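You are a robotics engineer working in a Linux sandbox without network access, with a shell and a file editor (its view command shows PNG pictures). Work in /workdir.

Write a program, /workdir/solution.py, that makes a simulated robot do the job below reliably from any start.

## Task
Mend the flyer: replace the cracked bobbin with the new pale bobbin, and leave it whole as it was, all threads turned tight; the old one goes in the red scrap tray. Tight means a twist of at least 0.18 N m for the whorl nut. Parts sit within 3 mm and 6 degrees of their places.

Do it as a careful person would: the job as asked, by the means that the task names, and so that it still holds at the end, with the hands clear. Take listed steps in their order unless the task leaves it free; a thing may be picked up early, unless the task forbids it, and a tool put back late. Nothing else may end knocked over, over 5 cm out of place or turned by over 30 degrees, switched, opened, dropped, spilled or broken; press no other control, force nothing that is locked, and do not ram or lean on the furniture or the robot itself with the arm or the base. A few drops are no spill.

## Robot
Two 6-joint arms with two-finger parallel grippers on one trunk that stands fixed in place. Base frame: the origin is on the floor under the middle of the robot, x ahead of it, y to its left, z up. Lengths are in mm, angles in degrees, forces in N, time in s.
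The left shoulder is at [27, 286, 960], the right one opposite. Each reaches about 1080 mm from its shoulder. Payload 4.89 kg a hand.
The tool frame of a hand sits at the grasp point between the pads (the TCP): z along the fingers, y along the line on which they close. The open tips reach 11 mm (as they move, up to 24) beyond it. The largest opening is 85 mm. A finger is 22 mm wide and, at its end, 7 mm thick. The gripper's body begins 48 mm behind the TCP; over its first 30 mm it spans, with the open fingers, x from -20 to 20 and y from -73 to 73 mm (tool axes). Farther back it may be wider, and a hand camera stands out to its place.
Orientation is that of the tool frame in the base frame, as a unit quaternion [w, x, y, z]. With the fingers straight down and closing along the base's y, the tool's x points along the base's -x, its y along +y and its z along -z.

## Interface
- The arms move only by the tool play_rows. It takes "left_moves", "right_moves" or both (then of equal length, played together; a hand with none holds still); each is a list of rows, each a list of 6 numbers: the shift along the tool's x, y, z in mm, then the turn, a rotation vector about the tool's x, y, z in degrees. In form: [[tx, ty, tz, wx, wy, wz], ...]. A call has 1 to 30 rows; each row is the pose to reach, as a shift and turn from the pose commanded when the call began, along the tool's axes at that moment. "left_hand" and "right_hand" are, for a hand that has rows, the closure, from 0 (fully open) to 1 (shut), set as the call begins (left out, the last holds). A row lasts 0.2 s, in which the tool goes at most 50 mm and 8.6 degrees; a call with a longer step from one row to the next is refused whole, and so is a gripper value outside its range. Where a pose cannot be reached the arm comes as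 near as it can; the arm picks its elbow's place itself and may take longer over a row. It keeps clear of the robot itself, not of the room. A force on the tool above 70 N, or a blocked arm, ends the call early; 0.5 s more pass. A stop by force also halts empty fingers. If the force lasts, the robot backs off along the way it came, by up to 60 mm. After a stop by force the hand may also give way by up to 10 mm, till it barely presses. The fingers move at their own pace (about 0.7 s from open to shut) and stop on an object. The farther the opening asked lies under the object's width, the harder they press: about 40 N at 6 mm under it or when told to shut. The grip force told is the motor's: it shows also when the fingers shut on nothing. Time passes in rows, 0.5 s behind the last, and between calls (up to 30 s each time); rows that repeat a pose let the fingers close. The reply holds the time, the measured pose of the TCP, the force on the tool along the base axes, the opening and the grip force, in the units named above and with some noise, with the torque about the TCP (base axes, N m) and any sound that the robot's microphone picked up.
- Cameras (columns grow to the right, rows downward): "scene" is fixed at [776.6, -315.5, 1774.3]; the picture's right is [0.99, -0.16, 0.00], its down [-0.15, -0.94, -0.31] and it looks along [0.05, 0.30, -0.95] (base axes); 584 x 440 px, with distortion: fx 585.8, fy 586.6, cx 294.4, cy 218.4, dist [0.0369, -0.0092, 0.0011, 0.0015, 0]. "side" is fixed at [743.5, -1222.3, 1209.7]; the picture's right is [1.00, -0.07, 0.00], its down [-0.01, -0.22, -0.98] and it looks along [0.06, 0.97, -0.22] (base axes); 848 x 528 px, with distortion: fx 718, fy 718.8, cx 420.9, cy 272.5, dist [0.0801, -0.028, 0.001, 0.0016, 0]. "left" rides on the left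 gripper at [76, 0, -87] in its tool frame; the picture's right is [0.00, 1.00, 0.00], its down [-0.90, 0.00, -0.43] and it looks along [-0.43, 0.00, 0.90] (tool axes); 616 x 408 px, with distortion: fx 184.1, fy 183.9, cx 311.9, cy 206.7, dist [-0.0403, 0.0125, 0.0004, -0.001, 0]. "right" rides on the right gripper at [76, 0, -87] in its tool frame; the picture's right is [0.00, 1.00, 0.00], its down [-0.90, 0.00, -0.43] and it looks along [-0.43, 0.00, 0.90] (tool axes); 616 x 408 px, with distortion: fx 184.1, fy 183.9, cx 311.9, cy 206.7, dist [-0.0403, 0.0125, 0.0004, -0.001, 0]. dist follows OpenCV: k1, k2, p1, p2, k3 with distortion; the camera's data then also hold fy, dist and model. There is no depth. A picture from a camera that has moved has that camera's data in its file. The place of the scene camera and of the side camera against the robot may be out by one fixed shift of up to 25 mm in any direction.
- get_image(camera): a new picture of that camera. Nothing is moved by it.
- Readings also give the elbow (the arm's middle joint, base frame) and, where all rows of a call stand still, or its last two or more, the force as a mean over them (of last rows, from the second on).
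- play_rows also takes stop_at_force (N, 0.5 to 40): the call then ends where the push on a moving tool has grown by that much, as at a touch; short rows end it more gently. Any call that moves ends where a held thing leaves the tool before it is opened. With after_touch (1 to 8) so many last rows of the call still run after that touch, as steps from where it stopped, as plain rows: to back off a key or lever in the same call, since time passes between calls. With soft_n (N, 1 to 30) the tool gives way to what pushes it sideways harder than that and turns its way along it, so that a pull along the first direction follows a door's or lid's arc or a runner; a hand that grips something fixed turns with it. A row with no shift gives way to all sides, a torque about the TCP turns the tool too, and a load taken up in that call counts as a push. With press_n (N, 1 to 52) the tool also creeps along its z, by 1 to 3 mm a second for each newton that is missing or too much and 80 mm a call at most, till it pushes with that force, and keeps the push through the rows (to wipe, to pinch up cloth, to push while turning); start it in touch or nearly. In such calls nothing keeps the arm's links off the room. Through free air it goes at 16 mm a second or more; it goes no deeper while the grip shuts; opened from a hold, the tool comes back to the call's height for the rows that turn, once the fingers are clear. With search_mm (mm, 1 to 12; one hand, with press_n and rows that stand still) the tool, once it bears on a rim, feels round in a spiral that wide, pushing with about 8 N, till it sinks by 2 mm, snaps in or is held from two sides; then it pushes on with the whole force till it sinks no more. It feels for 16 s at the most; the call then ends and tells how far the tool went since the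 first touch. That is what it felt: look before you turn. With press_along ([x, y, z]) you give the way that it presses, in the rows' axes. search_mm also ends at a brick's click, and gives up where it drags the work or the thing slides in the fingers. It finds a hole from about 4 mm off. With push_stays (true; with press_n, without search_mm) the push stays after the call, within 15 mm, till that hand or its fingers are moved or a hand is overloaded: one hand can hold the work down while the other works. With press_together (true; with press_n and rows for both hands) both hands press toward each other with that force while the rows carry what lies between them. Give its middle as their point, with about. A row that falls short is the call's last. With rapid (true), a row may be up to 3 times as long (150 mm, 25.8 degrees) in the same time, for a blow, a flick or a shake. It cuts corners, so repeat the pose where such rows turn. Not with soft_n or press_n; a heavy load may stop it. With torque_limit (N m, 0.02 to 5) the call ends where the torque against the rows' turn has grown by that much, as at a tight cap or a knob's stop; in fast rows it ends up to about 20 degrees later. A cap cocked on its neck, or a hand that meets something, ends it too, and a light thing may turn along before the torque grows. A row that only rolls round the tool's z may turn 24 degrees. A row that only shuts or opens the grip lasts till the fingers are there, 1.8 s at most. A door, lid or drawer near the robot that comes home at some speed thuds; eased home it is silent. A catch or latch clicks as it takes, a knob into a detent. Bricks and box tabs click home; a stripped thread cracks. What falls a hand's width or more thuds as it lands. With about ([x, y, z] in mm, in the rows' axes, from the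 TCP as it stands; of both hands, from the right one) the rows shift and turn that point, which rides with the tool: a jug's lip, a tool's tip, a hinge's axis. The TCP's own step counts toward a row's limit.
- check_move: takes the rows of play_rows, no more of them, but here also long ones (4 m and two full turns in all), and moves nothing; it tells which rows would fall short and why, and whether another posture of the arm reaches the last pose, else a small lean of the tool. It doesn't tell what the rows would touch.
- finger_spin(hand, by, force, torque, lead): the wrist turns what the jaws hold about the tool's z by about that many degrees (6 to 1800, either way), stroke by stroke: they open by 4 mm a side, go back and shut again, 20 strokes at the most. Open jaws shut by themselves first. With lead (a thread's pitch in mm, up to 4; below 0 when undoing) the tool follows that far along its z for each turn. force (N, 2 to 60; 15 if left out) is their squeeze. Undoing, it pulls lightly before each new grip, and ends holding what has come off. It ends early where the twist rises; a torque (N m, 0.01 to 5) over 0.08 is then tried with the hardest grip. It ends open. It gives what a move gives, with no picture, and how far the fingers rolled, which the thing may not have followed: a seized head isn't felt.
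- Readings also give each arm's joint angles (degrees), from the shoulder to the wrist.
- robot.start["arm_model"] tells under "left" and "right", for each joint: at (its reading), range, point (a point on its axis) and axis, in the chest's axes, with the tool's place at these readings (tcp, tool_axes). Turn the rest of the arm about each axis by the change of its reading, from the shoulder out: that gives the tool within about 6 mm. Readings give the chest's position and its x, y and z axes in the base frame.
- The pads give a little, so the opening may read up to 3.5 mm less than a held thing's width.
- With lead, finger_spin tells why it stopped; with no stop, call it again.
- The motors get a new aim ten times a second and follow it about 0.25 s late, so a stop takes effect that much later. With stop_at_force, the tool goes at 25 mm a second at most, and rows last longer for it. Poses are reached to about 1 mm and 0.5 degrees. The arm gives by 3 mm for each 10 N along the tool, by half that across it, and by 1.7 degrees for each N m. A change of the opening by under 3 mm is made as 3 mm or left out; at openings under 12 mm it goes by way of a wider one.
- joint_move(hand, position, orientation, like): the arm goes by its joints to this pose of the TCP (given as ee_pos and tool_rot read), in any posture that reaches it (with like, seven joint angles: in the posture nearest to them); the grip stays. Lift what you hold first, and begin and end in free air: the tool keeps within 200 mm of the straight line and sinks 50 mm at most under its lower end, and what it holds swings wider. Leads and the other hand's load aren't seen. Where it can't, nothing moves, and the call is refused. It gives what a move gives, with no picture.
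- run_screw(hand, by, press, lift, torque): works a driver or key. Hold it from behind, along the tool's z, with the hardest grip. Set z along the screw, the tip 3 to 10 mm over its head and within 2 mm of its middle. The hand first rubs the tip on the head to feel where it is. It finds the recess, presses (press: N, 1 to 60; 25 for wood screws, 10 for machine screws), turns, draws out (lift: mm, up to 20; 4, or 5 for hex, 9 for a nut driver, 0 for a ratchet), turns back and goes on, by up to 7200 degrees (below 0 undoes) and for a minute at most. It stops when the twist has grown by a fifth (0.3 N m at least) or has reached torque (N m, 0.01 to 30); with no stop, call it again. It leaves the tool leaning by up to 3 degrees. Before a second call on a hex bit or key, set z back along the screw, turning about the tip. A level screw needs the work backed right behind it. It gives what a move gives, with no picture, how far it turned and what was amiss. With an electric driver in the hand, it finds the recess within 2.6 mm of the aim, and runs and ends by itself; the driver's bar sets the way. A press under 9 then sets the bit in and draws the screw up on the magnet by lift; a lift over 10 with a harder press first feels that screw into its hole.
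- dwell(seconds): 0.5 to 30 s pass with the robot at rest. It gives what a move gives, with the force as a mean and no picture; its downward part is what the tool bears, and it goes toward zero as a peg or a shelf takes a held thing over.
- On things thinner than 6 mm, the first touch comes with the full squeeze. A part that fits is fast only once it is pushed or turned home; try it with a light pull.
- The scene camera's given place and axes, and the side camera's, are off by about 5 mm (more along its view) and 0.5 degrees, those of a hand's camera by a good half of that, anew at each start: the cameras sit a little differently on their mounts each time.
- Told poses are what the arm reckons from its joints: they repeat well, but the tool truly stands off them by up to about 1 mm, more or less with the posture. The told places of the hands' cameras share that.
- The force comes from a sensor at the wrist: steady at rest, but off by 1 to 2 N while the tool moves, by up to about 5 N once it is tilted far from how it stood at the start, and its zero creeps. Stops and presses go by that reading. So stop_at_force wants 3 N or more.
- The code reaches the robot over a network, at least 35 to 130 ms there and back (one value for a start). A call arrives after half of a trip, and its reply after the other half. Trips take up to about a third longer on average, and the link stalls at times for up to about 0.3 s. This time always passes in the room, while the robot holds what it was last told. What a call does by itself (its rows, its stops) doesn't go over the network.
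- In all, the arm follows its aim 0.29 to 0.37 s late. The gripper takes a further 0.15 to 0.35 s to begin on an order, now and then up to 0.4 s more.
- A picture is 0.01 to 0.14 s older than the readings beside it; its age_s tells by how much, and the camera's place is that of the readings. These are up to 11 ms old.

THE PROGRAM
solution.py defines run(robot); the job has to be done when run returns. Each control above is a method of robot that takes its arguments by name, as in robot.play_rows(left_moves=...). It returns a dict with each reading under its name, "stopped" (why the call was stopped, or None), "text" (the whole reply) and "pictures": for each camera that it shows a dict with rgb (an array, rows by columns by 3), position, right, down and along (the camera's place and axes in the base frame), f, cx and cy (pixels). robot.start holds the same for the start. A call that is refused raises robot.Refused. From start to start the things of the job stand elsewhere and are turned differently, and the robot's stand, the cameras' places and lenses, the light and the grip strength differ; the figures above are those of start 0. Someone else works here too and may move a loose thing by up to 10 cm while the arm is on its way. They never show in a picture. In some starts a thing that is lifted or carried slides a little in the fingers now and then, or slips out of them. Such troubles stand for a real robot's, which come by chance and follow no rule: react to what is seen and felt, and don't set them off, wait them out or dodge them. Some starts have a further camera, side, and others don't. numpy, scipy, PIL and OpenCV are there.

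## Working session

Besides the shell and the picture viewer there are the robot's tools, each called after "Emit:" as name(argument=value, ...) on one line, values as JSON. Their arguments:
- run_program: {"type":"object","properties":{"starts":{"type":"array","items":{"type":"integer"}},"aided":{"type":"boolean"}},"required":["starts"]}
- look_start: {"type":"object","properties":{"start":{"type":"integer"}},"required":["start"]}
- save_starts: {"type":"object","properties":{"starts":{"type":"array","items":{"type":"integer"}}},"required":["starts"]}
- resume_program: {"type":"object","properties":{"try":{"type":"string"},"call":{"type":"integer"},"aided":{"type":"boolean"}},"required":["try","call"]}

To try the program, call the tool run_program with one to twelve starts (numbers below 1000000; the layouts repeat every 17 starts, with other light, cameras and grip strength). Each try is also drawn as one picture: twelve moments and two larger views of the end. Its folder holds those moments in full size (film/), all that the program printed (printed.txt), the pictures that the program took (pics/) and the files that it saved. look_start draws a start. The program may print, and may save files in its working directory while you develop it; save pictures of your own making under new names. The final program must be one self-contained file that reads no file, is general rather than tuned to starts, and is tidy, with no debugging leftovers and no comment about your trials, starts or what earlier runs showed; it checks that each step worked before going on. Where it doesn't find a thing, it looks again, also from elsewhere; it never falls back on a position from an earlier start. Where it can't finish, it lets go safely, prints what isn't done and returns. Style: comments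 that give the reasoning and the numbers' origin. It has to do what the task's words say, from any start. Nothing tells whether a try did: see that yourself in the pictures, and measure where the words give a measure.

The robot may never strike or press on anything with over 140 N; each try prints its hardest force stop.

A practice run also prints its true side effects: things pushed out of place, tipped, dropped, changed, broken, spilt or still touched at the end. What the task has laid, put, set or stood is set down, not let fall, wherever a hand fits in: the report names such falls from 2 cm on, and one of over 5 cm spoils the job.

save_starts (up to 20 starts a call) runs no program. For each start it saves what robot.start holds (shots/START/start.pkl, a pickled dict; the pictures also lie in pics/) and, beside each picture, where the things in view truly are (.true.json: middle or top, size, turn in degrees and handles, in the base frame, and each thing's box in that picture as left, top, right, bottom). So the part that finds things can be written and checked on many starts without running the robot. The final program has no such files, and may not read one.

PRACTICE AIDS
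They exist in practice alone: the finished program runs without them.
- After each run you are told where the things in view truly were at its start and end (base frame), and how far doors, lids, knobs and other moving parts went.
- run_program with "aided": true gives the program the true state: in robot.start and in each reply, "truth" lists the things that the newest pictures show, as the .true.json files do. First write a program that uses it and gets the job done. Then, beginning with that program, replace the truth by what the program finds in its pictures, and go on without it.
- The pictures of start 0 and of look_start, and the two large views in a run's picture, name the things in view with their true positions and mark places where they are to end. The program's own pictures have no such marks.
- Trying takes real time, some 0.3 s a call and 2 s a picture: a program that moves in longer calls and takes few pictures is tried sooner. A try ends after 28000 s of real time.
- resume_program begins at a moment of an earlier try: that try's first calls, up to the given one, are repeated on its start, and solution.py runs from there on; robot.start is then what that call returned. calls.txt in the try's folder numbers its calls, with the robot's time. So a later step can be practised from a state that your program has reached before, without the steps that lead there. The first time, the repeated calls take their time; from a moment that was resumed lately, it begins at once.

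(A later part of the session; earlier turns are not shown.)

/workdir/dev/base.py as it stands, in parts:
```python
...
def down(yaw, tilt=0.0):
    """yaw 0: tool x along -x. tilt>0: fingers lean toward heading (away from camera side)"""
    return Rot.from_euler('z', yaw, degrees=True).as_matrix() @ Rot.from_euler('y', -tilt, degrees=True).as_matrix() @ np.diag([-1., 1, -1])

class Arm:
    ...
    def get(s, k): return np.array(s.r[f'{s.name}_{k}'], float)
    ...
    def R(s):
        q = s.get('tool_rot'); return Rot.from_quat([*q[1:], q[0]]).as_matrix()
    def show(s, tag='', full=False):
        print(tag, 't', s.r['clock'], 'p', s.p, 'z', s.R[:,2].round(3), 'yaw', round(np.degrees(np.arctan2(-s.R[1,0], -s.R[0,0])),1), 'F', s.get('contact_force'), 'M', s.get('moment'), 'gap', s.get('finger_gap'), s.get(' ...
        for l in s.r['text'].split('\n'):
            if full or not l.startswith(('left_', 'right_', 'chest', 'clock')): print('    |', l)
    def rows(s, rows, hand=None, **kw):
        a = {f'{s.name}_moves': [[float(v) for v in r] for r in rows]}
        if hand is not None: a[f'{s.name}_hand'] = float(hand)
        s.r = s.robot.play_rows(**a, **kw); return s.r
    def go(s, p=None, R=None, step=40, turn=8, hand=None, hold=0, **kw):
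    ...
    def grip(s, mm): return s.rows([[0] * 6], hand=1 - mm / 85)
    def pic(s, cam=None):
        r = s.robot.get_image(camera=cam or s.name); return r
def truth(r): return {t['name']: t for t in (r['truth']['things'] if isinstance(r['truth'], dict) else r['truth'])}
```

```bash
cd /workdir; ls runs/002_start0 runs/002_start0/pics; head -c 6000 runs/002_start0/printed.txt; cat runs/002_start0/calls.txt | cut -c1-150
```

```text
runs/002_start0:
calls.txt
film
film.png
pics
printed.txt
solution.py

runs/002_start0/pics:
000_left.json
000_left.png
000_right.json
000_right.png
000_scene.json
000_scene.png
000_side.json
000_side.png
002_right.json
002_right.png
005_right.json
005_right.png
009_right.json
009_right.png
012_right.json
012_right.png
016_right.json
016_right.png
018_right.json
018_right.png
020_right.json
020_right.png
023_right.json
023_right.png
025_right.json
025_right.png
027_right.json
027_right.png
028_side.json
028_side.png
030_right.json
030_right.png
031_side.json
031_side.png
/workdir/runs/002_start0 ['.link', 'solution.py', 'printed.txt', 'pics'] True
[{'name': 'spinning flyer', 'centre': [764.0, -48.0, 836.0], 'size': [150.0, 123.0, 177.0], 'yaw': -45.0, 'tilt': 0, 'foot_top_z': [748.0, 925.0]}, {'name': 'pale bobbin', 'centre': [856.0, 84.0, 788.0], 'size': [56.0, 53.0, 80.0], 'yaw': 9.0, 'tilt': 0, 'foot_top_z': [748.0, 828.0]}, {'name': 'nylon spacer', 'centre': [768.0, -44.0, 888.0], 'size': [26.0, 25.0, 8.0], 'yaw': -45.0, 'tilt': 0, 'foot_top_z': [884.0, 892.0]}, {'name': 'grooved whorl', 'centre': [768.0, -44.0, 902.0], 'size': [56.0, 53.0, 18.0], 'yaw': -45.0, 'tilt': 0, 'foot_top_z': [893.0, 911.0]}, {'name': 'whorl nut', 'centre': [768.0, -44.0, 918.0], 'size': [27.0, 25.0, 14.0], 'yaw': -45.0, 'tilt': 0, 'foot_top_z': [911.0, 925.0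]}, {'name': 'cracked bobbin', 'centre': [768.0, -44.0, 844.0], 'size': [56.0, 53.0, 80.0], 'yaw': -45.0, 'tilt': 0, 'foot_top_z': [804.0, 884.0]}, {'name': 'red scrap tray', 'top': [953.0, -111.0, 752.0], 'size': [120.0, 120.0], 'yaw': -137.0}]
above t 2.6 p [768.  -43.3 999.2] z [-0.004  0.    -1.   ] yaw 45.0 F [ 0.5 -0.2 -0.4] M [0.   0.04 0.03] gap 85.3 0.1 stopped None
    | clock: 2.6
    | left_ee_pos: [535.8, 165.2, 1151.6]
    | left_tool_rot: [-0.001, 0.001, 1.0, 0.001]
    | left_contact_force: [0.2, 0.0, 0.1]
    | left_moment: [0.04, 0.02, -0.02]
    | left_finger_gap: 85.3
    | left_grip_force: 0.1
    | left_joint angles: [13.8, 4.2, 0.0, 84.3, 88.4, 90.0, 13.7]
    | left_elbow: [89.0, 406.0, 1383.8]
    | right_ee_pos: [768.0, -43.3, 999.2]
    | right_tool_rot: [-0.002, -0.383, 0.924, 0.001]
    | right_contact_force: [0.5, -0.2, -0.4]
    | right_moment: [0.0, 0.04, 0.03]
    | right_finger_gap: 85.3
    | right_grip_force: 0.1
    | right_joint angles: [18.3, 44.8, 0.0, 48.1, 92.8, 89.9, -26.7]
    | right_elbow: [342.0, -319.1, 1262.0]
    | right joints allow a turn about the tool's z of: [200.0, -140.0]
    | chest position: [0.2, -0.1, 959.9]
    | chest axes: [[1.0, 0.0001, -0.0002], [-0.0001, 1.0, -0.0001], [0.0002, 0.0001, 1.0]]
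dict_keys(['stopped', 'text', 'clock', 'left_ee_pos', 'left_tool_rot', 'left_contact_force', 'left_moment', 'left_finger_gap', 'left_grip_force', 'left_joint angles', 'left_elbow', 'right_ee_pos', 'right_tool_rot', 'right_contact_force', 'right_moment', 'right_finger_gap', 'right_grip_force', 'right_joint angles', 'right_elbow', "right joints allow a turn about the tool's z of", 'chest position', 'chest axes', 'truth', 'pictures']) dict_keys([])
dict_keys(['stopped', 'text', 'taken', 'truth', 'pictures']) taken
hover t 3.8 p [768.2 -44.7 946.2] z [ 0.001 -0.002 -1.   ] yaw 45.0 F [ 0.   0.  -0.4] M [-0.01 -0.02  0.03] gap 85.3 0.0 stopped None
    | right joints allow a turn about the tool's z of: [200.0, -140.0]
hover t 4.7 p [768.6 -43.8 944.9] z [ 0.001 -0.002 -1.   ] yaw 45.0 F [ 0.3 -0.5  0. ] M [0.07 0.03 0.02] gap 85.3 0.1 stopped None
    | right joints allow a turn about the tool's z of: [200.0, -140.0]
hover t 7.9 p [767.6 -44.1 944.8] z [ 0.003  0.001 -1.   ] yaw -45.3 F [0.1 0.3 0.1] M [-0.06  0.01  0.01] gap 85.3 0.1 stopped None
    | right joints allow a turn about the tool's z of: [110.0, -230.0]
hover t 8.8 p [767.6 -44.1 944.9] z [ 0.003  0.001 -1.   ] yaw -45.0 F [-0.1  0.   0. ] M [-0.01  0.    0.01] gap 85.3 0.0 stopped None
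    | right joints allow a turn about the tool's z of: [110.0, -230.0]
hover t 11.9 p [768.3 -44.  945.6] z [ 0.  0. -1.] yaw -134.7 F [-0.2  0.2 -0.5] M [-0.01 -0.03  0.01] gap 85.3 0.1 stopped None
    | right joints allow a turn about the tool's z of: [20.0, -320.0]
hover t 12.8 p [768.2 -43.9 944.3] z [ 0.  0. -1.] yaw -135.1 F [-0.1  0.1  0.2] M [-0.02 -0.02  0.03] gap 85.3 0.2 stopped None
    | right joints allow a turn about the tool's z of: [20.0, -320.0]
hover t 14.3 p [768.9 -46.2 944.5] z [-0.008  0.009 -1.   ] yaw -157.4 F [1.  0.  0.1] M [0.   0.17 0.01] gap 85.3 0.1 stopped None
    | right hand out of reach, approached as far as the arm can: row 4 (row 4: joint 6 at its end (1 is at the shoulder); short by 2.0 mm and 9.0 degrees)
    | right joints allow a turn about the tool's z of: [0.0, -350.0]
grip 60 t 15.8 p [768.9 -46.1 944.6] z [-0.008  0.009 -1.   ] yaw -157.4 F [0.7 0.  0.2] M [0.   0.11 0.02] gap 60.5 0.1 stopped None
    | right joints allow a turn about the tool's z of: [0.0, -350.0]
grip 40 t 17.2 p [768.9 -46.1 944.6] z [-0.008  0.009 -1.   ] yaw -157.4 F [0.5 0.1 0.4] M [-0.01  0.09  0.03] gap 40.3 0.0 stopped None
    | right joints allow a turn about the tool's z of: [0.0, -350.0]
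grip 26 t 18.6 p [768.3 -44.5 944.4] z [-0.008  0.011 -1.   ] yaw -157.3 F [-1.5  3.4  0.4] M [0.08 0.07 0.02] gap 26.6 1.8 stopped None
    | right joints allow a turn about the tool's z of: [0.0, -350.0]
grip 0 t 19.9 p [768.5 -44.6 944.7] z [-0.007  0.015 -1.   ] yaw -157.2 F [-0.3  5.4  0.4] M [0.13 0.01 0.04] gap 25.6 39.9 stopped None
    | right joints allow a turn about the tool's z of: [0.0, -350.0]
grip 40 t 22.1 p [768.8 -44.1 944.7] z [-0.007  0.013 -1.   ] yaw -157.2 F [ 0.3 -0.1  0.4] M [0.01 0.04 0.01] gap 40.3 0.2 stopped None
    | right joints allow a turn about the tool's z of: [0.0, -350.0]
low t 23.1 p [768.7 -44.9 944.9] z [-0.007  0.013 -1.   ] yaw -157.2 F [ 0.  -0.3 -0.1] M [0.03 0.01 0.01] gap 40.3 0.0 stopped None
    | right hand out of reach, approached as far as the arm can: row 1 (row 1: joint 6 at its end (1 is at the shoulder); short by 1.0 mm and 8.0 degrees)
    | right joints allow a turn about the tool's z of: [0.0, -350.0]
closed t 24.7 p [768.5 -44.3 944.7] z [-0.01  0.01 -1.  ] yaw -157.0 F [-1.2  2.3 -0.1] M [0.16 0.07 0.09] gap 25.6 18.4 stopped None
    | right joints allow a turn about the tool's z of: [0.0, -350.0]
dwell t 26.4 p [768.6 -44.3 944.7] z [-0.01  0.01 -1.  ] yaw -156.9 F [-1.   2.1 -0.3] M [0.21 0.09 0.09] gap 25.6 18.8 stopped None
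turn t 27.7 p [768.7 -44.3 944.7] z [-0.005  0.013 -1.   ] yaw -154.3 F [ 1.1  2.7 -0.1] M [ 0.06 -0.03 -0.07] gap 25.2 18.2 sto1 2.6 s play_rows
2 2.7 s get_image
3 3.8 s play_rows
4 4.7 s play_rows
5 4.8 s get_image
6 7.9 s play_rows
7 8.8 s play_rows
8 8.8 s get_image
9 11.9 s play_rows
10 12.8 s play_rows
11 12.8 s get_image
12 14.3 s play_rows
13 15.8 s play_rows
14 15.9 s get_image
15 17.2 s play_rows
16 17.2 s get_image
17 18.6 s play_rows
18 18.6 s get_image
19 19.9 s play_rows
20 19.9 s get_image
21 22.1 s play_rows
22 22.1 s get_image
23 23.1 s play_rows
24 23.1 s get_image
25 23.2 s get_image
26 24.7 s play_rows
27 24.8 s get_image
28 24.8 s get_image
29 26.4 s dwell
30 27.7 s play_rows
31 29.0 s play_rows
32 30.3 s play_rows
33 31.5 s play_rows
```

View /workdir/runs/002_start0/film.png

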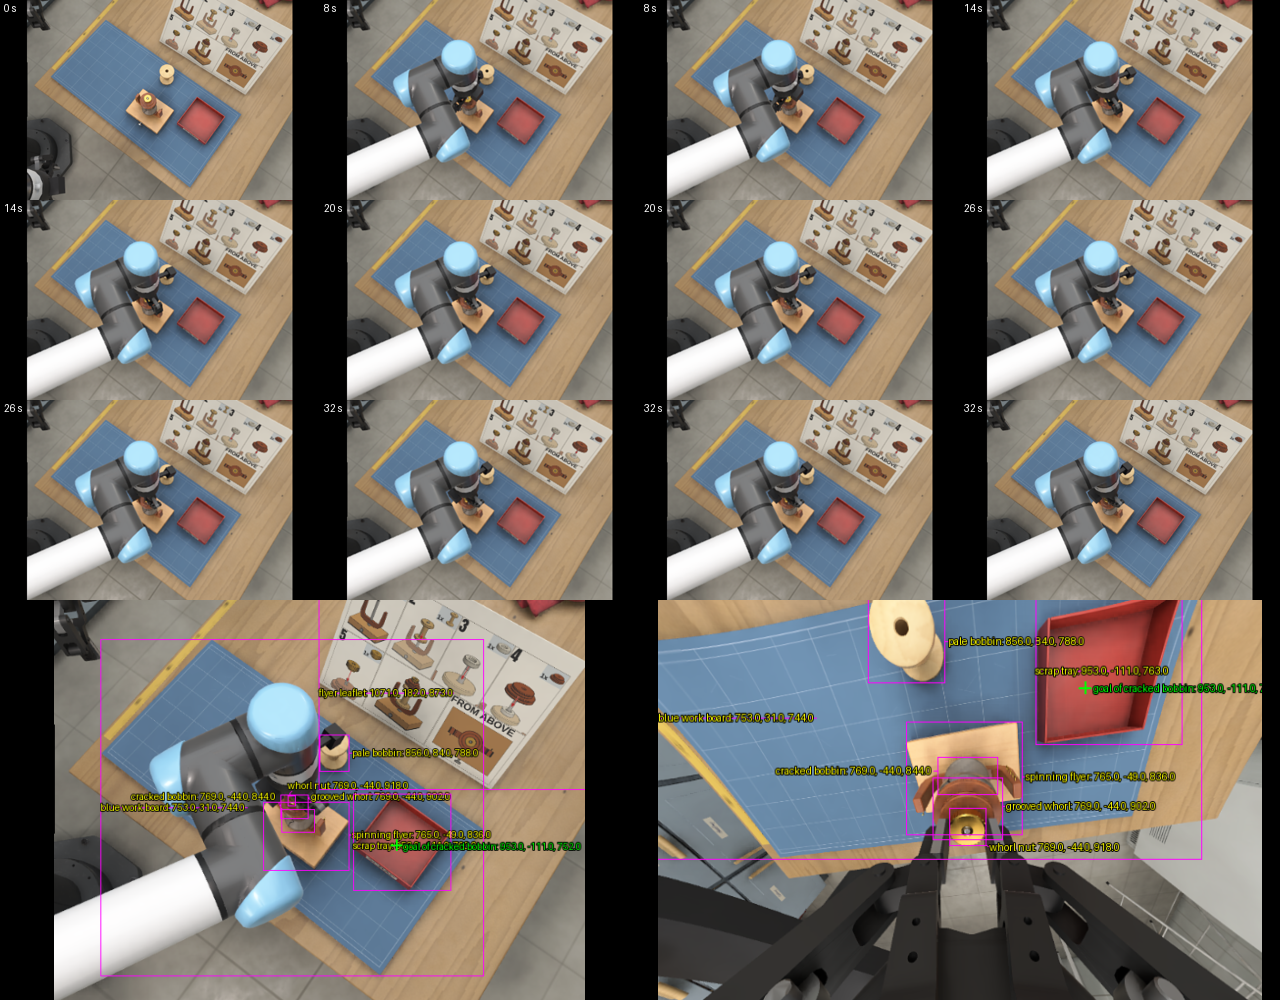

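```bash
cd /workdir; cat > dev/mont.py <<'EOF'
import sys,cv2,numpy as np,glob
# mont.py out x0 y0 x1 y1 scale cols files...
out=sys.argv[1]; x0,y0,x1,y1=map(int,sys.argv[2:6]); sc=float(sys.argv[6]); cols=int(sys.argv[7])
ims=[]
for f in sys.argv[8:]:
    im=cv2.imread(f)[y0:y1,x0:x1]
    im=cv2.resize(im,None,fx=sc,fy=sc,interpolation=cv2.INTER_CUBIC if sc>1 else cv2.INTER_AREA)
    p=f.split('/'); cv2.putText(im,(p[1][-8:]+' ' if len(p)>2 else '')+p[-1][:-4],(5,15),0,.5,(0,255,255),1)
    ims.append(im)
H=max(i.shape[0] for i in ims);W=max(i.shape[1] for i in ims)
ims=[np.pad(i,((0,H-i.shape[0]),(0,W-i.shape[1]),(0,0))) for i in ims]
while len(ims)%cols: ims.append(ims[0]*0)
cv2.imwrite(out,np.vstack([np.hstack(ims[i:i+cols]) for i in range(0,len(ims),cols)]))
EOF
P=runs/002_start0/pics; python3 dev/mont.py /tmp/m0.png 222 130 402 290 3 3 $P/{002,005,009,012,020,023}_right.png; cat $P/005_right.json
```

```text
{"position": [713.9, -97.0, 1031.2], "right": [-0.7077, 0.7065, -0.0019], "down": [0.637, 0.6393, 0.4307], "along": [0.3055, 0.3036, -0.9024], "f": 184.1, "cx": 311.9, "cy": 206.7, "fy": 183.9, "dist": [-0.0403, 0.0125, 0.0004, -0.001, 0], "model": "radial", "age_s": 0.032}
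```

View /tmp/m0.png

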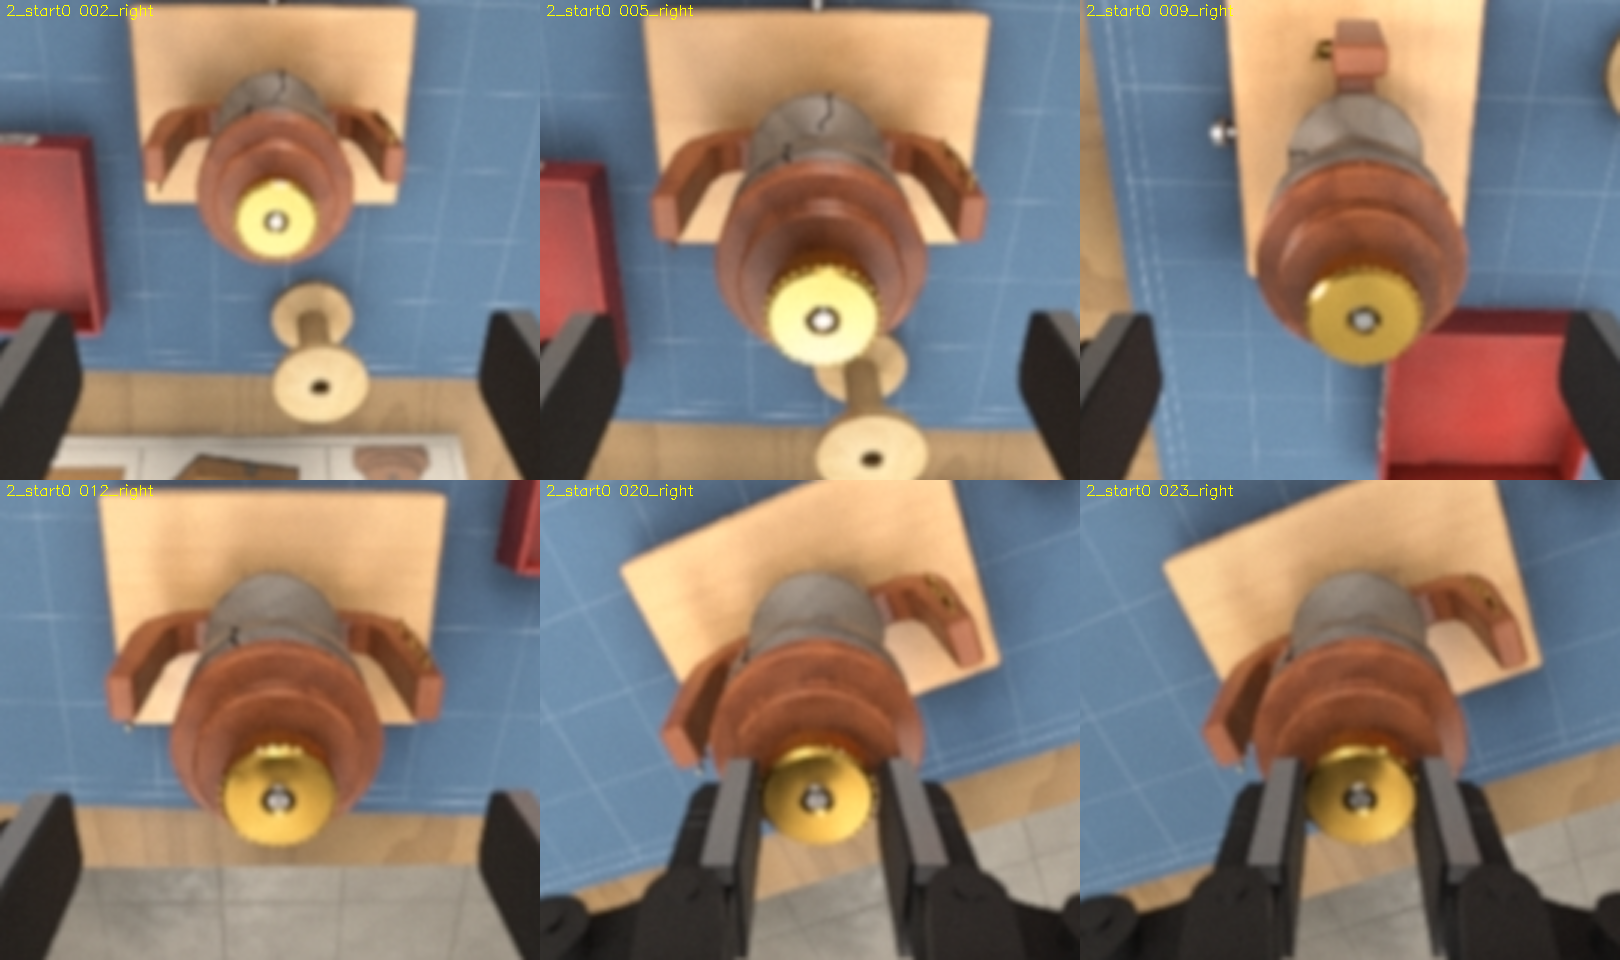

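```bash
cd /workdir; sed -i "s/('left_', 'right_', 'chest', 'clock')/('left_', 'right_', 'chest', 'clock', 'right joints', 'left joints')/" dev/base.py; cat > dev/e2.py <<'EOF'
def run(robot):
    T = truth(robot.start)
    a = Arm(robot, 'right')
    c = np.array(T['whorl nut']['centre'])
    def tr(*names):
        T = truth(a.pic('side'))
        for n in names or ('whorl nut', 'spinning flyer'):
            if n in T: print('      T', n, T[n]['centre'], T[n]['yaw'], T[n]['tilt'])
    a.go([860, -200, 1000], down(0))
    for g in (85, 56, 40, 26, 0):
        a.go([860, -200, 780], down(0), hand=1-g/85, hold=3)
        a.go([860, -200, 752], down(0), step=1, stop_at_force=4); a.show(f'touch {g}')
        a.go([860, -200, 780], down(0))
    a.go([860, -200, 1000], down(0), hand=1-40/85)
    a.go([c[0], c[1], 1000], down(0))
    a.go([c[0], c[1], 950], down(0))
    a.go([c[0], c[1], 938], down(0), step=5); a.show('at nut')
    for i in range(8):
        a.r = robot.finger_spin(hand='right', by=-360, force=20, torque=0.5, lead=-1.0); a.show('spin'); tr(); a.pic()
        if i == 0: print(a.r.keys())
        if a.get('finger_gap') < 28: break
EOF
cat dev/base.py dev/e2.py > solution.py
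```

```text
(no output)
```

Emit:
run_program(starts=[0], aided=true)

```text
start 0: the program ran to its end; ended at 306 s after 41 calls; force stops 0; side effects: flyer nut is still touched; picture: runs/003_start0/film.png
truly, at the start (base frame, mm): spinning flyer middle [764.0, -48.0, 836.0], turned -45.0 degrees; pale bobbin middle [856.0, 84.0, 788.0], turned 9.0 degrees; nylon spacer middle [768.0, -44.0, 888.0], turned -45.0 degrees; grooved whorl middle [768.0, -44.0, 902.0], turned -45.0 degrees; whorl nut middle [768.0, -44.0, 918.0], turned -45.0 degrees; cracked bobbin middle [768.0, -44.0, 844.0], turned -45.0 degrees; red scrap tray top [953.0, -111.0, 752.0], turned -137.0 degrees
truly, at the end (base frame, mm): spinning flyer middle [765.0, -50.0, 836.0], turned -17.0 degrees; pale bobbin middle [856.0, 84.0, 788.0], turned 9.0 degrees; nylon spacer middle [767.0, -44.0, 888.0], turned -17.0 degrees; grooved whorl middle [767.0, -44.0, 902.0], turned -17.0 degrees; whorl nut middle [768.0, -44.0, 929.0], turned -49.0 degrees; cracked bobbin middle [767.0, -44.0, 844.0], turned -17.0 degrees; red scrap tray top [953.0, -111.0, 752.0], turned -137.0 degrees; blue work board middle [753.0, 31.0, 744.0], turned -47.0 degrees; scrap tray middle [953.0, -111.0, 763.0], turned -47.0 degrees; flyer leaflet middle [1071.0, 182.0, 873.0], turned -45.0 degrees; purple work board middle [919.0, 113.0, 559.0], turned -45.0 degrees
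 -43.7 938.8] z [ 0.006  0.016 -1.   ] yaw -0.3 F [0.3 0.2 0. ] M [-0.05  0.04  0.02] gap 39.2 0.0 stopped None
    | fingers rolled: -360.0
    | strokes: 4
      T whorl nut [768.0, -44.0, 919.0] -45.0 0
      T spinning flyer [764.0, -48.0, 836.0] -45.0 0
dict_keys(['stopped', 'text', 'clock', 'left_ee_pos', 'left_tool_rot', 'left_contact_force', 'left_mean force', 'left_moment', 'left_finger_gap', 'left_grip_force', 'left_joint angles', 'left_elbow', 'right_ee_pos', 'right_tool_rot', 'right_contact_force', 'right_mean force', 'right_moment', 'right_finger_gap', 'right_grip_force', 'right_joint angles', 'right_elbow', 'chest position', 'chest axes', 'fingers rolled', 'strokes', 'truth', 'pictures'])
spin t 116.8 p [767.5 -43.5 940.6] z [ 0.002  0.01  -1.   ] yaw -0.7 F [ 0.7 -0.2  0.7] M [0.02 0.09 0.03] gap 39.6 0.0 stopped None
    | fingers rolled: -360.0
    | strokes: 4
      T whorl nut [768.0, -44.0, 920.0] -38.0 0
      T spinning flyer [764.0, -48.0, 836.0] -45.0 0
spin t 156.0 p [767.9 -43.6 941.9] z [ 0.004  0.014 -1.   ] yaw -1.0 F [1.2 0.5 0.4] M [-0.08  0.17  0.01] gap 38.5 0.0 stopped None
    | fingers rolled: -360.0
    | strokes: 4
      T whorl nut [768.0, -44.0, 921.0] -38.0 0
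      T spinning flyer [764.0, -48.0, 836.0] -45.0 0
spin t 195.2 p [767.9 -43.8 942.9] z [ 0.006  0.022 -1.   ] yaw -1.7 F [ 0.2 -0.2  0.8] M [0.01 0.03 0.02] gap 38.5 0.0 stopped None
    | fingers rolled: -360.0
    | strokes: 4
      T whorl nut [768.0, -44.0, 922.0] -38.0 0
      T spinning flyer [764.0, -48.0, 836.0] -45.0 0
spin t 233.2 p [768.1 -44.  943.8] z [ 0.002  0.026 -1.   ] yaw -1.8 F [ 0.5  0.3 -0.3] M [-0.02  0.06  0.02] gap 38.5 0.1 stopped None
    | fingers rolled: -360.0
    | strokes: 4
      T whorl nut [768.0, -44.0, 923.0] -38.0 0
      T spinning flyer [763.0, -48.0, 836.0] -45.0 0
spin t 272.4 p [768.4 -44.2 944.3] z [ 0.005  0.038 -0.999] yaw -1.7 F [0.3 0.1 0.6] M [-0.01  0.04  0.03] gap 38.5 0.1 stopped None
    | fingers rolled: -360.0
    | strokes: 4
      T whorl nut [768.0, -44.0, 924.0] -38.0 0
      T spinning flyer [763.0, -48.0, 836.0] -45.0 0
spin t 305.9 p [766.3 -45.1 950.3] z [ 0.006  0.042 -0.999] yaw 168.3 F [ 1.2  0.6 -0.8] M [-0.08  0.15  0.05] gap 25.6 39.8 stopped it has come off its thread and is still held
    | fingers rolled: -351.0
    | strokes: 5
    | stopped: it has come off its thread and is still held
      T whorl nut [768.0, -44.0, 929.0] -49.0 4
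      T spinning flyer [765.0, -50.0, 836.0] -17.0 0
```

```bash
cd /workdir; head -c 2500 runs/003_start0/printed.txt; ls runs/003_start0/pics | tail -4
```

```text
touch 85 t 10.7 p [ 860.1 -199.9  758.4] z [ 0.004 -0.002 -1.   ] yaw 0.0 F [-0.1 -0.4  0.5] M [ 0.04 -0.02  0.03] gap 85.3 0.1 stopped stopped in row 24 (right hand): the force on the tool changed by as much as was asked; the commanded pose now lies on the row's line, as far along as the tool got
    | stopped in row 24 (right hand): the force on the tool changed by as much as was asked; the commanded pose now lies on the row's line, as far along as the tool got
touch 56 t 16.9 p [ 860.  -200.2  767.5] z [ 0.    -0.002 -1.   ] yaw -0.0 F [0.3 0.  0.6] M [0.06 0.04 0.01] gap 56.5 0.6 stopped stopped in row 16 (right hand): the force on the tool changed by as much as was asked; the commanded pose now lies on the row's line, as far along as the tool got
    | stopped in row 16 (right hand): the force on the tool changed by as much as was asked; the commanded pose now lies on the row's line, as far along as the tool got
touch 40 t 22.5 p [ 860.  -199.9  770.5] z [-0.006  0.008 -1.   ] yaw 0.0 F [-0.2 -0.1  0.4] M [-0.04 -0.01  0.02] gap 40.3 0.0 stopped stopped in row 14 (right hand): the force on the tool changed by as much as was asked; the commanded pose now lies on the row's line, as far along as the tool got
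    | stopped in row 14 (right hand): the force on the tool changed by as much as was asked; the commanded pose now lies on the row's line, as far along as the tool got
touch 26 t 27.8 p [ 860.1 -199.4  771.4] z [-0.006 -0.002 -1.   ] yaw -0.0 F [-0.3  0.   1.1] M [0.01 0.   0.03] gap 26.3 0.0 stopped stopped in row 12 (right hand): the force on the tool changed by as much as was asked; the commanded pose now lies on the row's line, as far along as the tool got
    | stopped in row 12 (right hand): the force on the tool changed by as much as was asked; the commanded pose now lies on the row's line, as far along as the tool got
touch 0 t 33.3 p [ 860.1 -199.6  771.6] z [-0.006 -0.002 -1.   ] yaw -0.0 F [0.5 0.1 0.9] M [-0.04  0.08  0.03] gap 0.0 29.4 stopped stopped in row 13 (right hand): the force on the tool changed by as much as was asked; the commanded pose now lies on the row's line, as far along as the tool got
    | stopped in row 13 (right hand): the force on the tool changed by as much as was asked; the commanded pose now lies on the row's line, as far along as the tool got
at nut t 40.2 p [768.1 -43.8 938.4] z [ 0.     0.006 -1.   ] yaw -0.1 F [ 0.3 -0.1  0.3] M [-0.01  0.05  0.04] gap 40.0 0.0 stopped None
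spin t 78.3 p [768.  -43.7 938.8]054_side.json
054_side.png
055_right.json
055_right.png
```

```bash
cd /workdir; cat > dev/e3.py <<'EOF'
def run(robot):
    T = truth(robot.start)
    a = Arm(robot, 'right')
    c = np.array(T['whorl nut']['centre'])
    def tr(*names):
        T = truth(a.pic('side'))
        print('      T', [(T[n]['centre'], T[n]['yaw'], T[n]['tilt']) for n in names or ('whorl nut', 'spinning flyer') if n in T])
    a.go([c[0], c[1], 1000], down(0), hand=1-40/85)
    a.go([c[0], c[1], 950], down(0))
    a.go([c[0], c[1], 938], down(0), step=5); a.show('at nut')
    a.grip(0); a.show('grip')
    for i in range(4):
        a.rows([[0,0,-2,0,0,0]]*4); a.show('lift')
    tr()
    a.rows([[0,0,8*(i+1)/8,0,0,0] for i in range(8)]); a.show('down')
    a.grip(40); a.go([c[0], c[1], 938], down(0), step=5); a.grip(0); a.show('grip')
    for i in range(8):
        a.rows([[0,0,0,0,0,1],[0,0,0,0,0,2]]); a.show('cw')
        if i % 2: tr()
    for i in range(12):
        a.rows([[0,0,0,0,0,-1.5],[0,0,0,0,0,-3]]); a.show('ccw')
        if i % 2: tr()
EOF
cat dev/base.py dev/e3.py > solution.py
```

```text
(no output)
```

Emit:
run_program(starts=[1], aided=true)

```text
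start 1: the program ran to its end; ended at 44 s after 43 calls; force stops 0; side effects: flyer nut is still touched; picture: runs/004_start1/film.png
truly, at the start (base frame, mm): spinning flyer middle [724.0, -13.0, 836.0], turned -41.0 degrees; pale bobbin middle [599.0, 256.0, 788.0], turned -136.0 degrees; nylon spacer middle [728.0, -8.0, 888.0], turned -41.0 degrees; grooved whorl middle [728.0, -8.0, 902.0], turned -41.0 degrees; whorl nut middle [728.0, -8.0, 918.0], turned -41.0 degrees; cracked bobbin middle [728.0, -8.0, 844.0], turned -41.0 degrees; red scrap tray top [905.0, -112.0, 752.0], turned -134.0 degrees
truly, at the end (base frame, mm): spinning flyer middle [724.0, -13.0, 836.0], turned -39.0 degrees; pale bobbin middle [599.0, 256.0, 788.0], turned -136.0 degrees; nylon spacer middle [728.0, -8.0, 888.0], turned -39.0 degrees; grooved whorl middle [728.0, -8.0, 902.0], turned -39.0 degrees; whorl nut middle [728.0, -8.0, 918.0], turned -18.0 degrees; cracked bobbin middle [728.0, -8.0, 844.0], turned -39.0 degrees; red scrap tray top [905.0, -112.0, 752.0], turned -134.0 degrees; blue work board middle [699.0, 20.0, 744.0], turned -44.0 degrees; scrap tray middle [905.0, -112.0, 763.0], turned -44.0 degrees; flyer leaflet middle [978.0, 237.0, 873.0], turned -50.0 degrees
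     T [([728.0, -8.0, 918.0], -46.0, 0), ([724.0, -13.0, 836.0], -39.0, 0)]
cw t 29.1 p [728.2  -7.5 938. ] z [-0.002  0.    -1.   ] yaw -13.2 F [0.2 0.2 0.3] M [-0.12  0.03  0.48] gap 25.7 40.8 stopped None
cw t 30.2 p [728.2  -7.5 938. ] z [-0.002  0.    -1.   ] yaw -15.2 F [-0.4 -0.1  0.7] M [-0.1  -0.02  0.47] gap 25.7 41.3 stopped None
      T [([728.0, -8.0, 918.0], -48.0, 0), ([724.0, -13.0, 836.0], -39.0, 0)]
ccw t 31.4 p [728.2  -7.5 938. ] z [-0.002  0.    -1.   ] yaw -13.6 F [0.3 0.3 0.3] M [-0.03 -0.01 -0.15] gap 25.1 40.7 stopped None
ccw t 32.5 p [728.2  -7.5 938. ] z [-0.002  0.    -1.   ] yaw -10.9 F [-0.3  0.5  0.2] M [-0.06 -0.07 -0.38] gap 25.7 41.1 stopped None
      T [([728.0, -8.0, 918.0], -48.0, 0), ([724.0, -13.0, 836.0], -39.0, 0)]
ccw t 33.7 p [728.3  -7.5 938. ] z [-0.002  0.    -1.   ] yaw -7.8 F [-0.6  0.7  0.4] M [-0.18 -0.08 -0.3 ] gap 25.7 40.9 stopped None
ccw t 34.8 p [728.3  -7.5 938. ] z [-0.002  0.    -1.   ] yaw -4.8 F [-0.2  0.8  0.1] M [-0.17 -0.12 -0.2 ] gap 25.7 40.9 stopped None
      T [([728.0, -8.0, 918.0], -42.0, 0), ([724.0, -13.0, 836.0], -39.0, 0)]
ccw t 36.1 p [728.3  -7.5 938. ] z [-0.002  0.    -1.   ] yaw -1.7 F [0.  0.4 0.3] M [ 0.03 -0.01 -0.25] gap 25.7 40.6 stopped None
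ccw t 37.2 p [728.2  -7.5 938. ] z [-0.002  0.002 -1.   ] yaw 1.5 F [-0.3  0.7  0.4] M [-0.04 -0.07 -0.22] gap 25.7 40.5 stopped None
      T [([728.0, -8.0, 918.0], -36.0, 0), ([724.0, -13.0, 836.0], -39.0, 0)]
ccw t 38.4 p [728.2  -7.5 938. ] z [-0.002  0.002 -1.   ] yaw 4.5 F [-0.4  0.3  0.1] M [-0.04 -0.07 -0.14] gap 25.7 40.8 stopped None
ccw t 39.5 p [728.2  -7.5 938. ] z [-0.002  0.002 -1.   ] yaw 7.5 F [-0.3  0.4  0.1] M [-0.01 -0.07 -0.13] gap 25.7 41.0 stopped None
      T [([728.0, -8.0, 918.0], -30.0, 0), ([724.0, -13.0, 836.0], -39.0, 0)]
ccw t 40.8 p [728.2  -7.5 938. ] z [-0.002  0.002 -1.   ] yaw 10.4 F [-0.4  0.8  0.1] M [ 0.01 -0.06 -0.09] gap 25.7 40.6 stopped None
ccw t 41.9 p [728.2  -7.5 938. ] z [-0.     0.002 -1.   ] yaw 13.7 F [0.9 3.  0.1] M [ 0.01 -0.04 -0.06] gap 25.7 40.7 stopped None
      T [([728.0, -8.0, 918.0], -24.0, 0), ([724.0, -13.0, 836.0], -39.0, 0)]
ccw t 43.1 p [728.2  -7.5 938. ] z [-0.002  0.002 -1.   ] yaw 16.7 F [ 0.1  0.5 -0.1] M [ 0.    0.   -0.03] gap 25.7 40.9 stopped None
ccw t 44.2 p [728.2  -7.5 938.1] z [-0.003  0.004 -1.   ] yaw 19.8 F [-0.1  0.3  0.1] M [-0.03 -0.05 -0.03] gap 25.7 40.8 stopped None
      T [([728.0, -8.0, 918.0], -18.0, 0), ([724.0, -13.0, 836.0], -39.0, 0)]
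```

```bash
cd /workdir; head -c 2600 runs/004_start1/printed.txt
```

```text
at nut t 6.7 p [727.7  -7.4 937.7] z [ 0.002  0.    -1.   ] yaw 0.1 F [-0.2  0.4  0.6] M [-0.05 -0.02  0.02] gap 40.0 0.0 stopped None
grip t 8.2 p [727.7  -7.6 937.8] z [ 0.  0. -1.] yaw -0.0 F [-0.1  0.   0.4] M [-0.12 -0.02  0.01] gap 26.0 41.0 stopped None
lift t 9.8 p [727.9  -7.4 937.8] z [ 0.    -0.002 -1.   ] yaw -0.0 F [ 0.  -2.  -3.9] M [-0.09 -0.01  0.01] gap 26.0 40.4 stopped None
lift t 11.3 p [728.1  -7.3 938.2] z [ 0.  0. -1.] yaw 0.1 F [  0.    0.4 -10. ] M [-0.03 -0.01  0.01] gap 25.7 40.4 stopped None
lift t 12.8 p [727.9  -7.4 940.4] z [ 0.  0. -1.] yaw 0.1 F [  0.    0.5 -10.4] M [-0.05 -0.02  0.01] gap 25.7 41.5 stopped None
lift t 14.4 p [727.6  -7.4 942. ] z [ 0.  0. -1.] yaw 0.1 F [ -0.2   0.4 -10.2] M [-0.06 -0.04  0.  ] gap 25.7 40.9 stopped None
      T [([728.0, -8.0, 922.0], -39.0, 0), ([724.0, -13.0, 840.0], -39.0, 0)]
down t 16.8 p [728.2  -7.5 937.7] z [ 0.002  0.002 -1.   ] yaw -0.0 F [ 2.1 -0.9 -1.4] M [ 0.01 -0.02 -0.03] gap 25.7 41.0 stopped None
grip t 20.7 p [728.   -7.3 938. ] z [ 0.    -0.004 -1.   ] yaw -0.0 F [-0.4  2.4  0.5] M [-0.09 -0.11  0.  ] gap 25.7 40.8 stopped None
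cw t 21.8 p [727.9  -7.5 938. ] z [ 0.  0. -1.] yaw -1.8 F [0.3 3.6 0.1] M [-0.01 -0.02  0.19] gap 25.1 40.7 stopped None
cw t 22.9 p [728.3  -7.5 938. ] z [-0.002  0.    -1.   ] yaw -3.7 F [-1.4  3.3  0.3] M [ 0.04 -0.03  0.29] gap 25.1 40.6 stopped None
      T [([728.0, -8.0, 918.0], -39.0, 0), ([724.0, -13.0, 836.0], -39.0, 0)]
cw t 24.2 p [728.3  -7.5 938. ] z [-0.002  0.    -1.   ] yaw -5.6 F [-0.6  0.4  0.2] M [ 0.01 -0.06  0.27] gap 25.1 40.9 stopped None
cw t 25.5 p [728.3  -7.5 938. ] z [-0.002  0.    -1.   ] yaw -7.5 F [-0.2  0.2  0.3] M [-0.1  -0.02  0.34] gap 25.1 40.7 stopped None
      T [([728.0, -8.0, 918.0], -42.0, 0), ([724.0, -13.0, 836.0], -39.0, 0)]
cw t 26.7 p [728.3  -7.5 938. ] z [-0.002  0.    -1.   ] yaw -9.4 F [-0.3 -0.1  0.4] M [-0.03 -0.05  0.42] gap 25.7 40.5 stopped None
cw t 27.8 p [728.2  -7.5 938. ] z [-0.002  0.    -1.   ] yaw -11.5 F [-0.2  0.1  0.2] M [-0.06 -0.02  0.44] gap 25.7 40.9 stopped None
      T [([728.0, -8.0, 918.0], -46.0, 0), ([724.0, -13.0, 836.0], -39.0, 0)]
cw t 29.1 p [728.2  -7.5 938. ] z [-0.002  0.    -1.   ] yaw -13.2 F [0.2 0.2 0.3] M [-0.12  0.03  0.48] gap 25.7 40.8 stopped None
cw t 30.2 p [728.2  -7.5 938. ] z [-0.002  0.    -1.   ] yaw -15.2 F [-0.4 -0.1  0.7] M [-0.1  -0.02  0.47] gap 25.7 41.3 stopped None
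      T [([728.0, -8.0, 918.0], -48.0, 0), ([724.0, -13.0, 836.0], -39.0, 0)]
ccw t 31.4 p [728.2  -7.5 938. ] z [-0.002  0.    -1.   ] yaw -13.6 F [0.3 0.3 0.3] M [-0.03 -0
```

```bash
cd /workdir; cat >> dev/base.py <<'EOF'
def ext(g): return float(np.interp(g, [0, 26, 40, 56, 70, 85], [23.8, 23.6, 22.4, 19.7, 16.2, 10.8]))
def yaw_of(R): return np.degrees(np.arctan2(-R[0,1], R[1,1]))
EOF
cat > dev/e4.py <<'EOF'
def run(robot):
    T = truth(robot.start)
    a = Arm(robot, 'right')
    c = np.array(T['whorl nut']['centre'])[:2]
    def tr(*names):
        T = truth(a.pic())
        print('      T', [(n, T[n]['centre'], T[n]['yaw'], T[n]['tilt']) for n in names + ('spinning flyer',) if n in T])
        return T
    def at(xy, z, R, n=2, **kw):
        for i in range(n): a.go([xy[0], xy[1], z], R, **kw)
    H = 20
    at(c, 1000, down(H), 1, hand=1-40/85)
    at(c, 955, down(H)); a.pic()
    at(c, 955, down(H-120)); a.pic()
    z = 937.5
    for i in range(14):
        at(c, z, down(H-120), step=8)
        a.grip(0); a.show('grip')
        a.rows([[0,0,-(k+1)*20/360,0,0,-(k+1)*20] for k in range(12)]); a.show('turned')
        z += 240/360
        a.rows([[0,0,-1.2,0,0,0]]*3); a.show('pulled'); tr('whorl nut')
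        if a.get('contact_force')[2] > -1.2:
            a.rows([[0,0,-1.2,0,0,0]]*3); a.show('pulled2')
            if a.get('contact_force')[2] > -1.5: break
            a.rows([[0,0,1.2,0,0,0]])
        a.rows([[0,0,1.2,0,0,0]])
        a.grip(36)
        a.rows([[0,0,0,0,0,(k+1)*20] for k in range(12)])
    a.go(a.p + [0,0,25], step=5); a.show('off'); tr('whorl nut')
    spots = {'whorl nut': np.array([560, 60]), 'grooved whorl': np.array([520, 150]), 'nylon spacer': np.array([620, 130])}
    def park(name, xy, tip, floor=748):
        at(c, a.p[2], down(H), 1); tr(name)
        at(xy, a.p[2], down(H), 1); 
        g = a.get('finger_gap')
        at(xy, floor + tip + ext(g) + 6, down(H), 1); tr(name)
        a.go(a.p - [0,0,10], step=.7, stop_at_force=3); a.show('set'); tr(name)
        a.grip(g + 16); tr(name)
        a.go(a.p + [0,0,25], step=10); tr(name)
        a.go(a.p + [0,0,50], hand=0); tr(name)
        at(xy, 980, down(H), 1); tr(name); a.pic('side')
    park('whorl nut', spots['whorl nut'], 3)
    for name, w, foot, tip in (('grooved whorl', 56, 893, 1.5), ('nylon spacer', 26, 884, 1.5), ('cracked bobbin', 56, 804, 68)):
        at(c, 980, down(H), 1, hand=1-(w+16)/85); tr(name)
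        at(c, 950, down(H)); tr(name)
        at(c, foot + tip + ext(w), down(H), step=10); tr(name)
        a.grip(0); a.show('grip ' + name); tr(name)
        a.go(a.p + [0,0,940-foot], step=8); a.show('off'); tr(name); a.pic('side')
        if name in spots: park(name, spots[name], tip)
        else: park(name, np.array(T['red scrap tray']['top'][:2]) - [15, 5], tip, 752)
    at(c, 980, down(H), 1); tr()
    at(c, 950, down(H)); tr()
    at(c - [30, 10], 950, down(H, 35)); tr()
    at(c, 980, down(H), 1)
    spots['pale bobbin'] = np.array(T['pale bobbin']['centre'][:2])
    for name, w, foot, tip in (('pale bobbin', 56, 804, 68), ('nylon spacer', 26, 884, 1.5), ('grooved whorl', 56, 893, 1.5), ('whorl nut', 26, 911, 3)):
        at(spots[name], 980, down(H), 1, hand=1-(w+16)/85)
        xy = np.array(tr(name)[name]['centre'][:2])
        at(xy, 748 + tip + ext(w) + 30, down(H)); tr(name)
        at(xy, 748 + tip + ext(w), down(H), step=10); tr(name)
        a.grip(0); a.show('grip ' + name); tr(name)
        at(xy, 940 + tip + ext(w), down(H), 1); tr(name)
        at(c, 940 + tip + ext(w), down(H), 1); 
        at(c, 928 + tip + ext(w), down(H)); a.show('over'); tr(name); a.pic('side')
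        at(c, foot + tip + ext(w) - 3, down(H), 1, step=2, stop_at_force=4); a.show('in'); tr(name); a.pic('side')
        if name == 'whorl nut': break
        a.grip(w + 16); tr(name)
        at(c, 980, down(H), 1); tr(name)
EOF
cat dev/base.py dev/e4.py > solution.py
```

```text
(no output)
```

Emit:
run_program(starts=[1], aided=true)

```text
start 1: the program ran to its end; ended at 332 s after 302 calls; force stops 0; side effects: flyer base is still touched; picture: runs/005_start1/film.png
truly, at the start (base frame, mm): spinning flyer middle [724.0, -13.0, 836.0], turned -41.0 degrees; pale bobbin middle [599.0, 256.0, 788.0], turned -136.0 degrees; nylon spacer middle [728.0, -8.0, 888.0], turned -41.0 degrees; grooved whorl middle [728.0, -8.0, 902.0], turned -41.0 degrees; whorl nut middle [728.0, -8.0, 918.0], turned -41.0 degrees; cracked bobbin middle [728.0, -8.0, 844.0], turned -41.0 degrees; red scrap tray top [905.0, -112.0, 752.0], turned -134.0 degrees
truly, at the end (base frame, mm): spinning flyer middle [724.0, -13.0, 836.0], turned -41.0 degrees; pale bobbin middle [599.0, 256.0, 788.0], turned -136.0 degrees; nylon spacer middle [728.0, -7.0, 808.0], turned -56.0 degrees; grooved whorl middle [728.0, -8.0, 902.0], turned -42.0 degrees; whorl nut middle [547.0, 154.0, 755.0], turned 78.0 degrees; cracked bobbin middle [890.0, -117.0, 792.0], turned -42.0 degrees; red scrap tray top [905.0, -112.0, 752.0], turned -134.0 degrees; blue work board middle [699.0, 20.0, 744.0], turned -44.0 degrees; scrap tray middle [905.0, -112.0, 763.0], turned -44.0 degrees; flyer leaflet middle [978.0, 237.0, 873.0], turned -50.0 degrees
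.   ] yaw 20.1 F [-0.5  0.5  0.3] M [-0.07 -0.09  0.03] gap 55.5 40.6 stopped None
      T [('grooved whorl', [727.0, -9.0, 935.0], -41.0, 0), ('spinning flyer', [724.0, -13.0, 836.0], -41.0, 0)]
in t 312.6 p [728.4  -7.6 914.7] z [ 0.002 -0.002 -1.   ] yaw 20.1 F [-0.3  0.7  1. ] M [-0.1  -0.11  0.02] gap 55.5 40.4 stopped stopped in row 19 (right hand): the force on the tool changed by as much as was asked; the commanded pose now lies on the row's line, as far along as the tool got
    | stopped in row 19 (right hand): the force on the tool changed by as much as was asked; the commanded pose now lies on the row's line, as far along as the tool got
      T [('grooved whorl', [728.0, -8.0, 902.0], -42.0, 1), ('spinning flyer', [724.0, -13.0, 836.0], -41.0, 0)]
      T [('grooved whorl', [728.0, -8.0, 902.0], -42.0, 0), ('spinning flyer', [724.0, -13.0, 836.0], -41.0, 0)]
      T [('grooved whorl', [728.0, -8.0, 902.0], -42.0, 0), ('spinning flyer', [724.0, -13.0, 836.0], -41.0, 0)]
      T [('whorl nut', [560.0, 60.0, 755.0], 79.0, 0), ('spinning flyer', [724.0, -13.0, 836.0], -41.0, 0)]
      T [('whorl nut', [547.0, 154.0, 755.0], 78.0, 0), ('spinning flyer', [724.0, -13.0, 836.0], -41.0, 0)]
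      T [('whorl nut', [547.0, 154.0, 755.0], 78.0, 0), ('spinning flyer', [724.0, -13.0, 836.0], -41.0, 0)]
grip whorl nut t 324.2 p [560.4  59.2 774.5] z [-0.003  0.008 -1.   ] yaw 19.6 F [-0.6  1.1  0. ] M [-0.14 -0.09  0.02] gap 0.0 33.0 stopped None
      T [('whorl nut', [547.0, 154.0, 755.0], 78.0, 0), ('spinning flyer', [724.0, -13.0, 836.0], -41.0, 0)]
      T [('whorl nut', [547.0, 154.0, 755.0], 78.0, 0), ('spinning flyer', [724.0, -13.0, 836.0], -41.0, 0)]
over t 329.7 p [727.9  -8.3 955.2] z [ 0.001 -0.006 -1.   ] yaw 19.6 F [-0.4  0.8  0.2] M [-0.12 -0.06  0.02] gap 0.0 32.8 stopped None
      T [('whorl nut', [547.0, 154.0, 755.0], 78.0, 0), ('spinning flyer', [724.0, -13.0, 836.0], -41.0, 0)]
in t 331.7 p [728.4  -7.1 948.5] z [ 0.001 -0.006 -1.   ] yaw 20.0 F [-0.4  0.6  1.3] M [-0.08 -0.05  0.02] gap 0.0 32.9 stopped stopped in row 6 (right hand): the force on the tool changed by as much as was asked; the commanded pose now lies on the row's line, as far along as the tool got
    | stopped in row 6 (right hand): the force on the tool changed by as much as was asked; the commanded pose now lies on the row's line, as far along as the tool got
      T [('whorl nut', [547.0, 154.0, 755.0], 78.0, 0), ('spinning flyer', [724.0, -13.0, 836.0], -41.0, 0)]
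```

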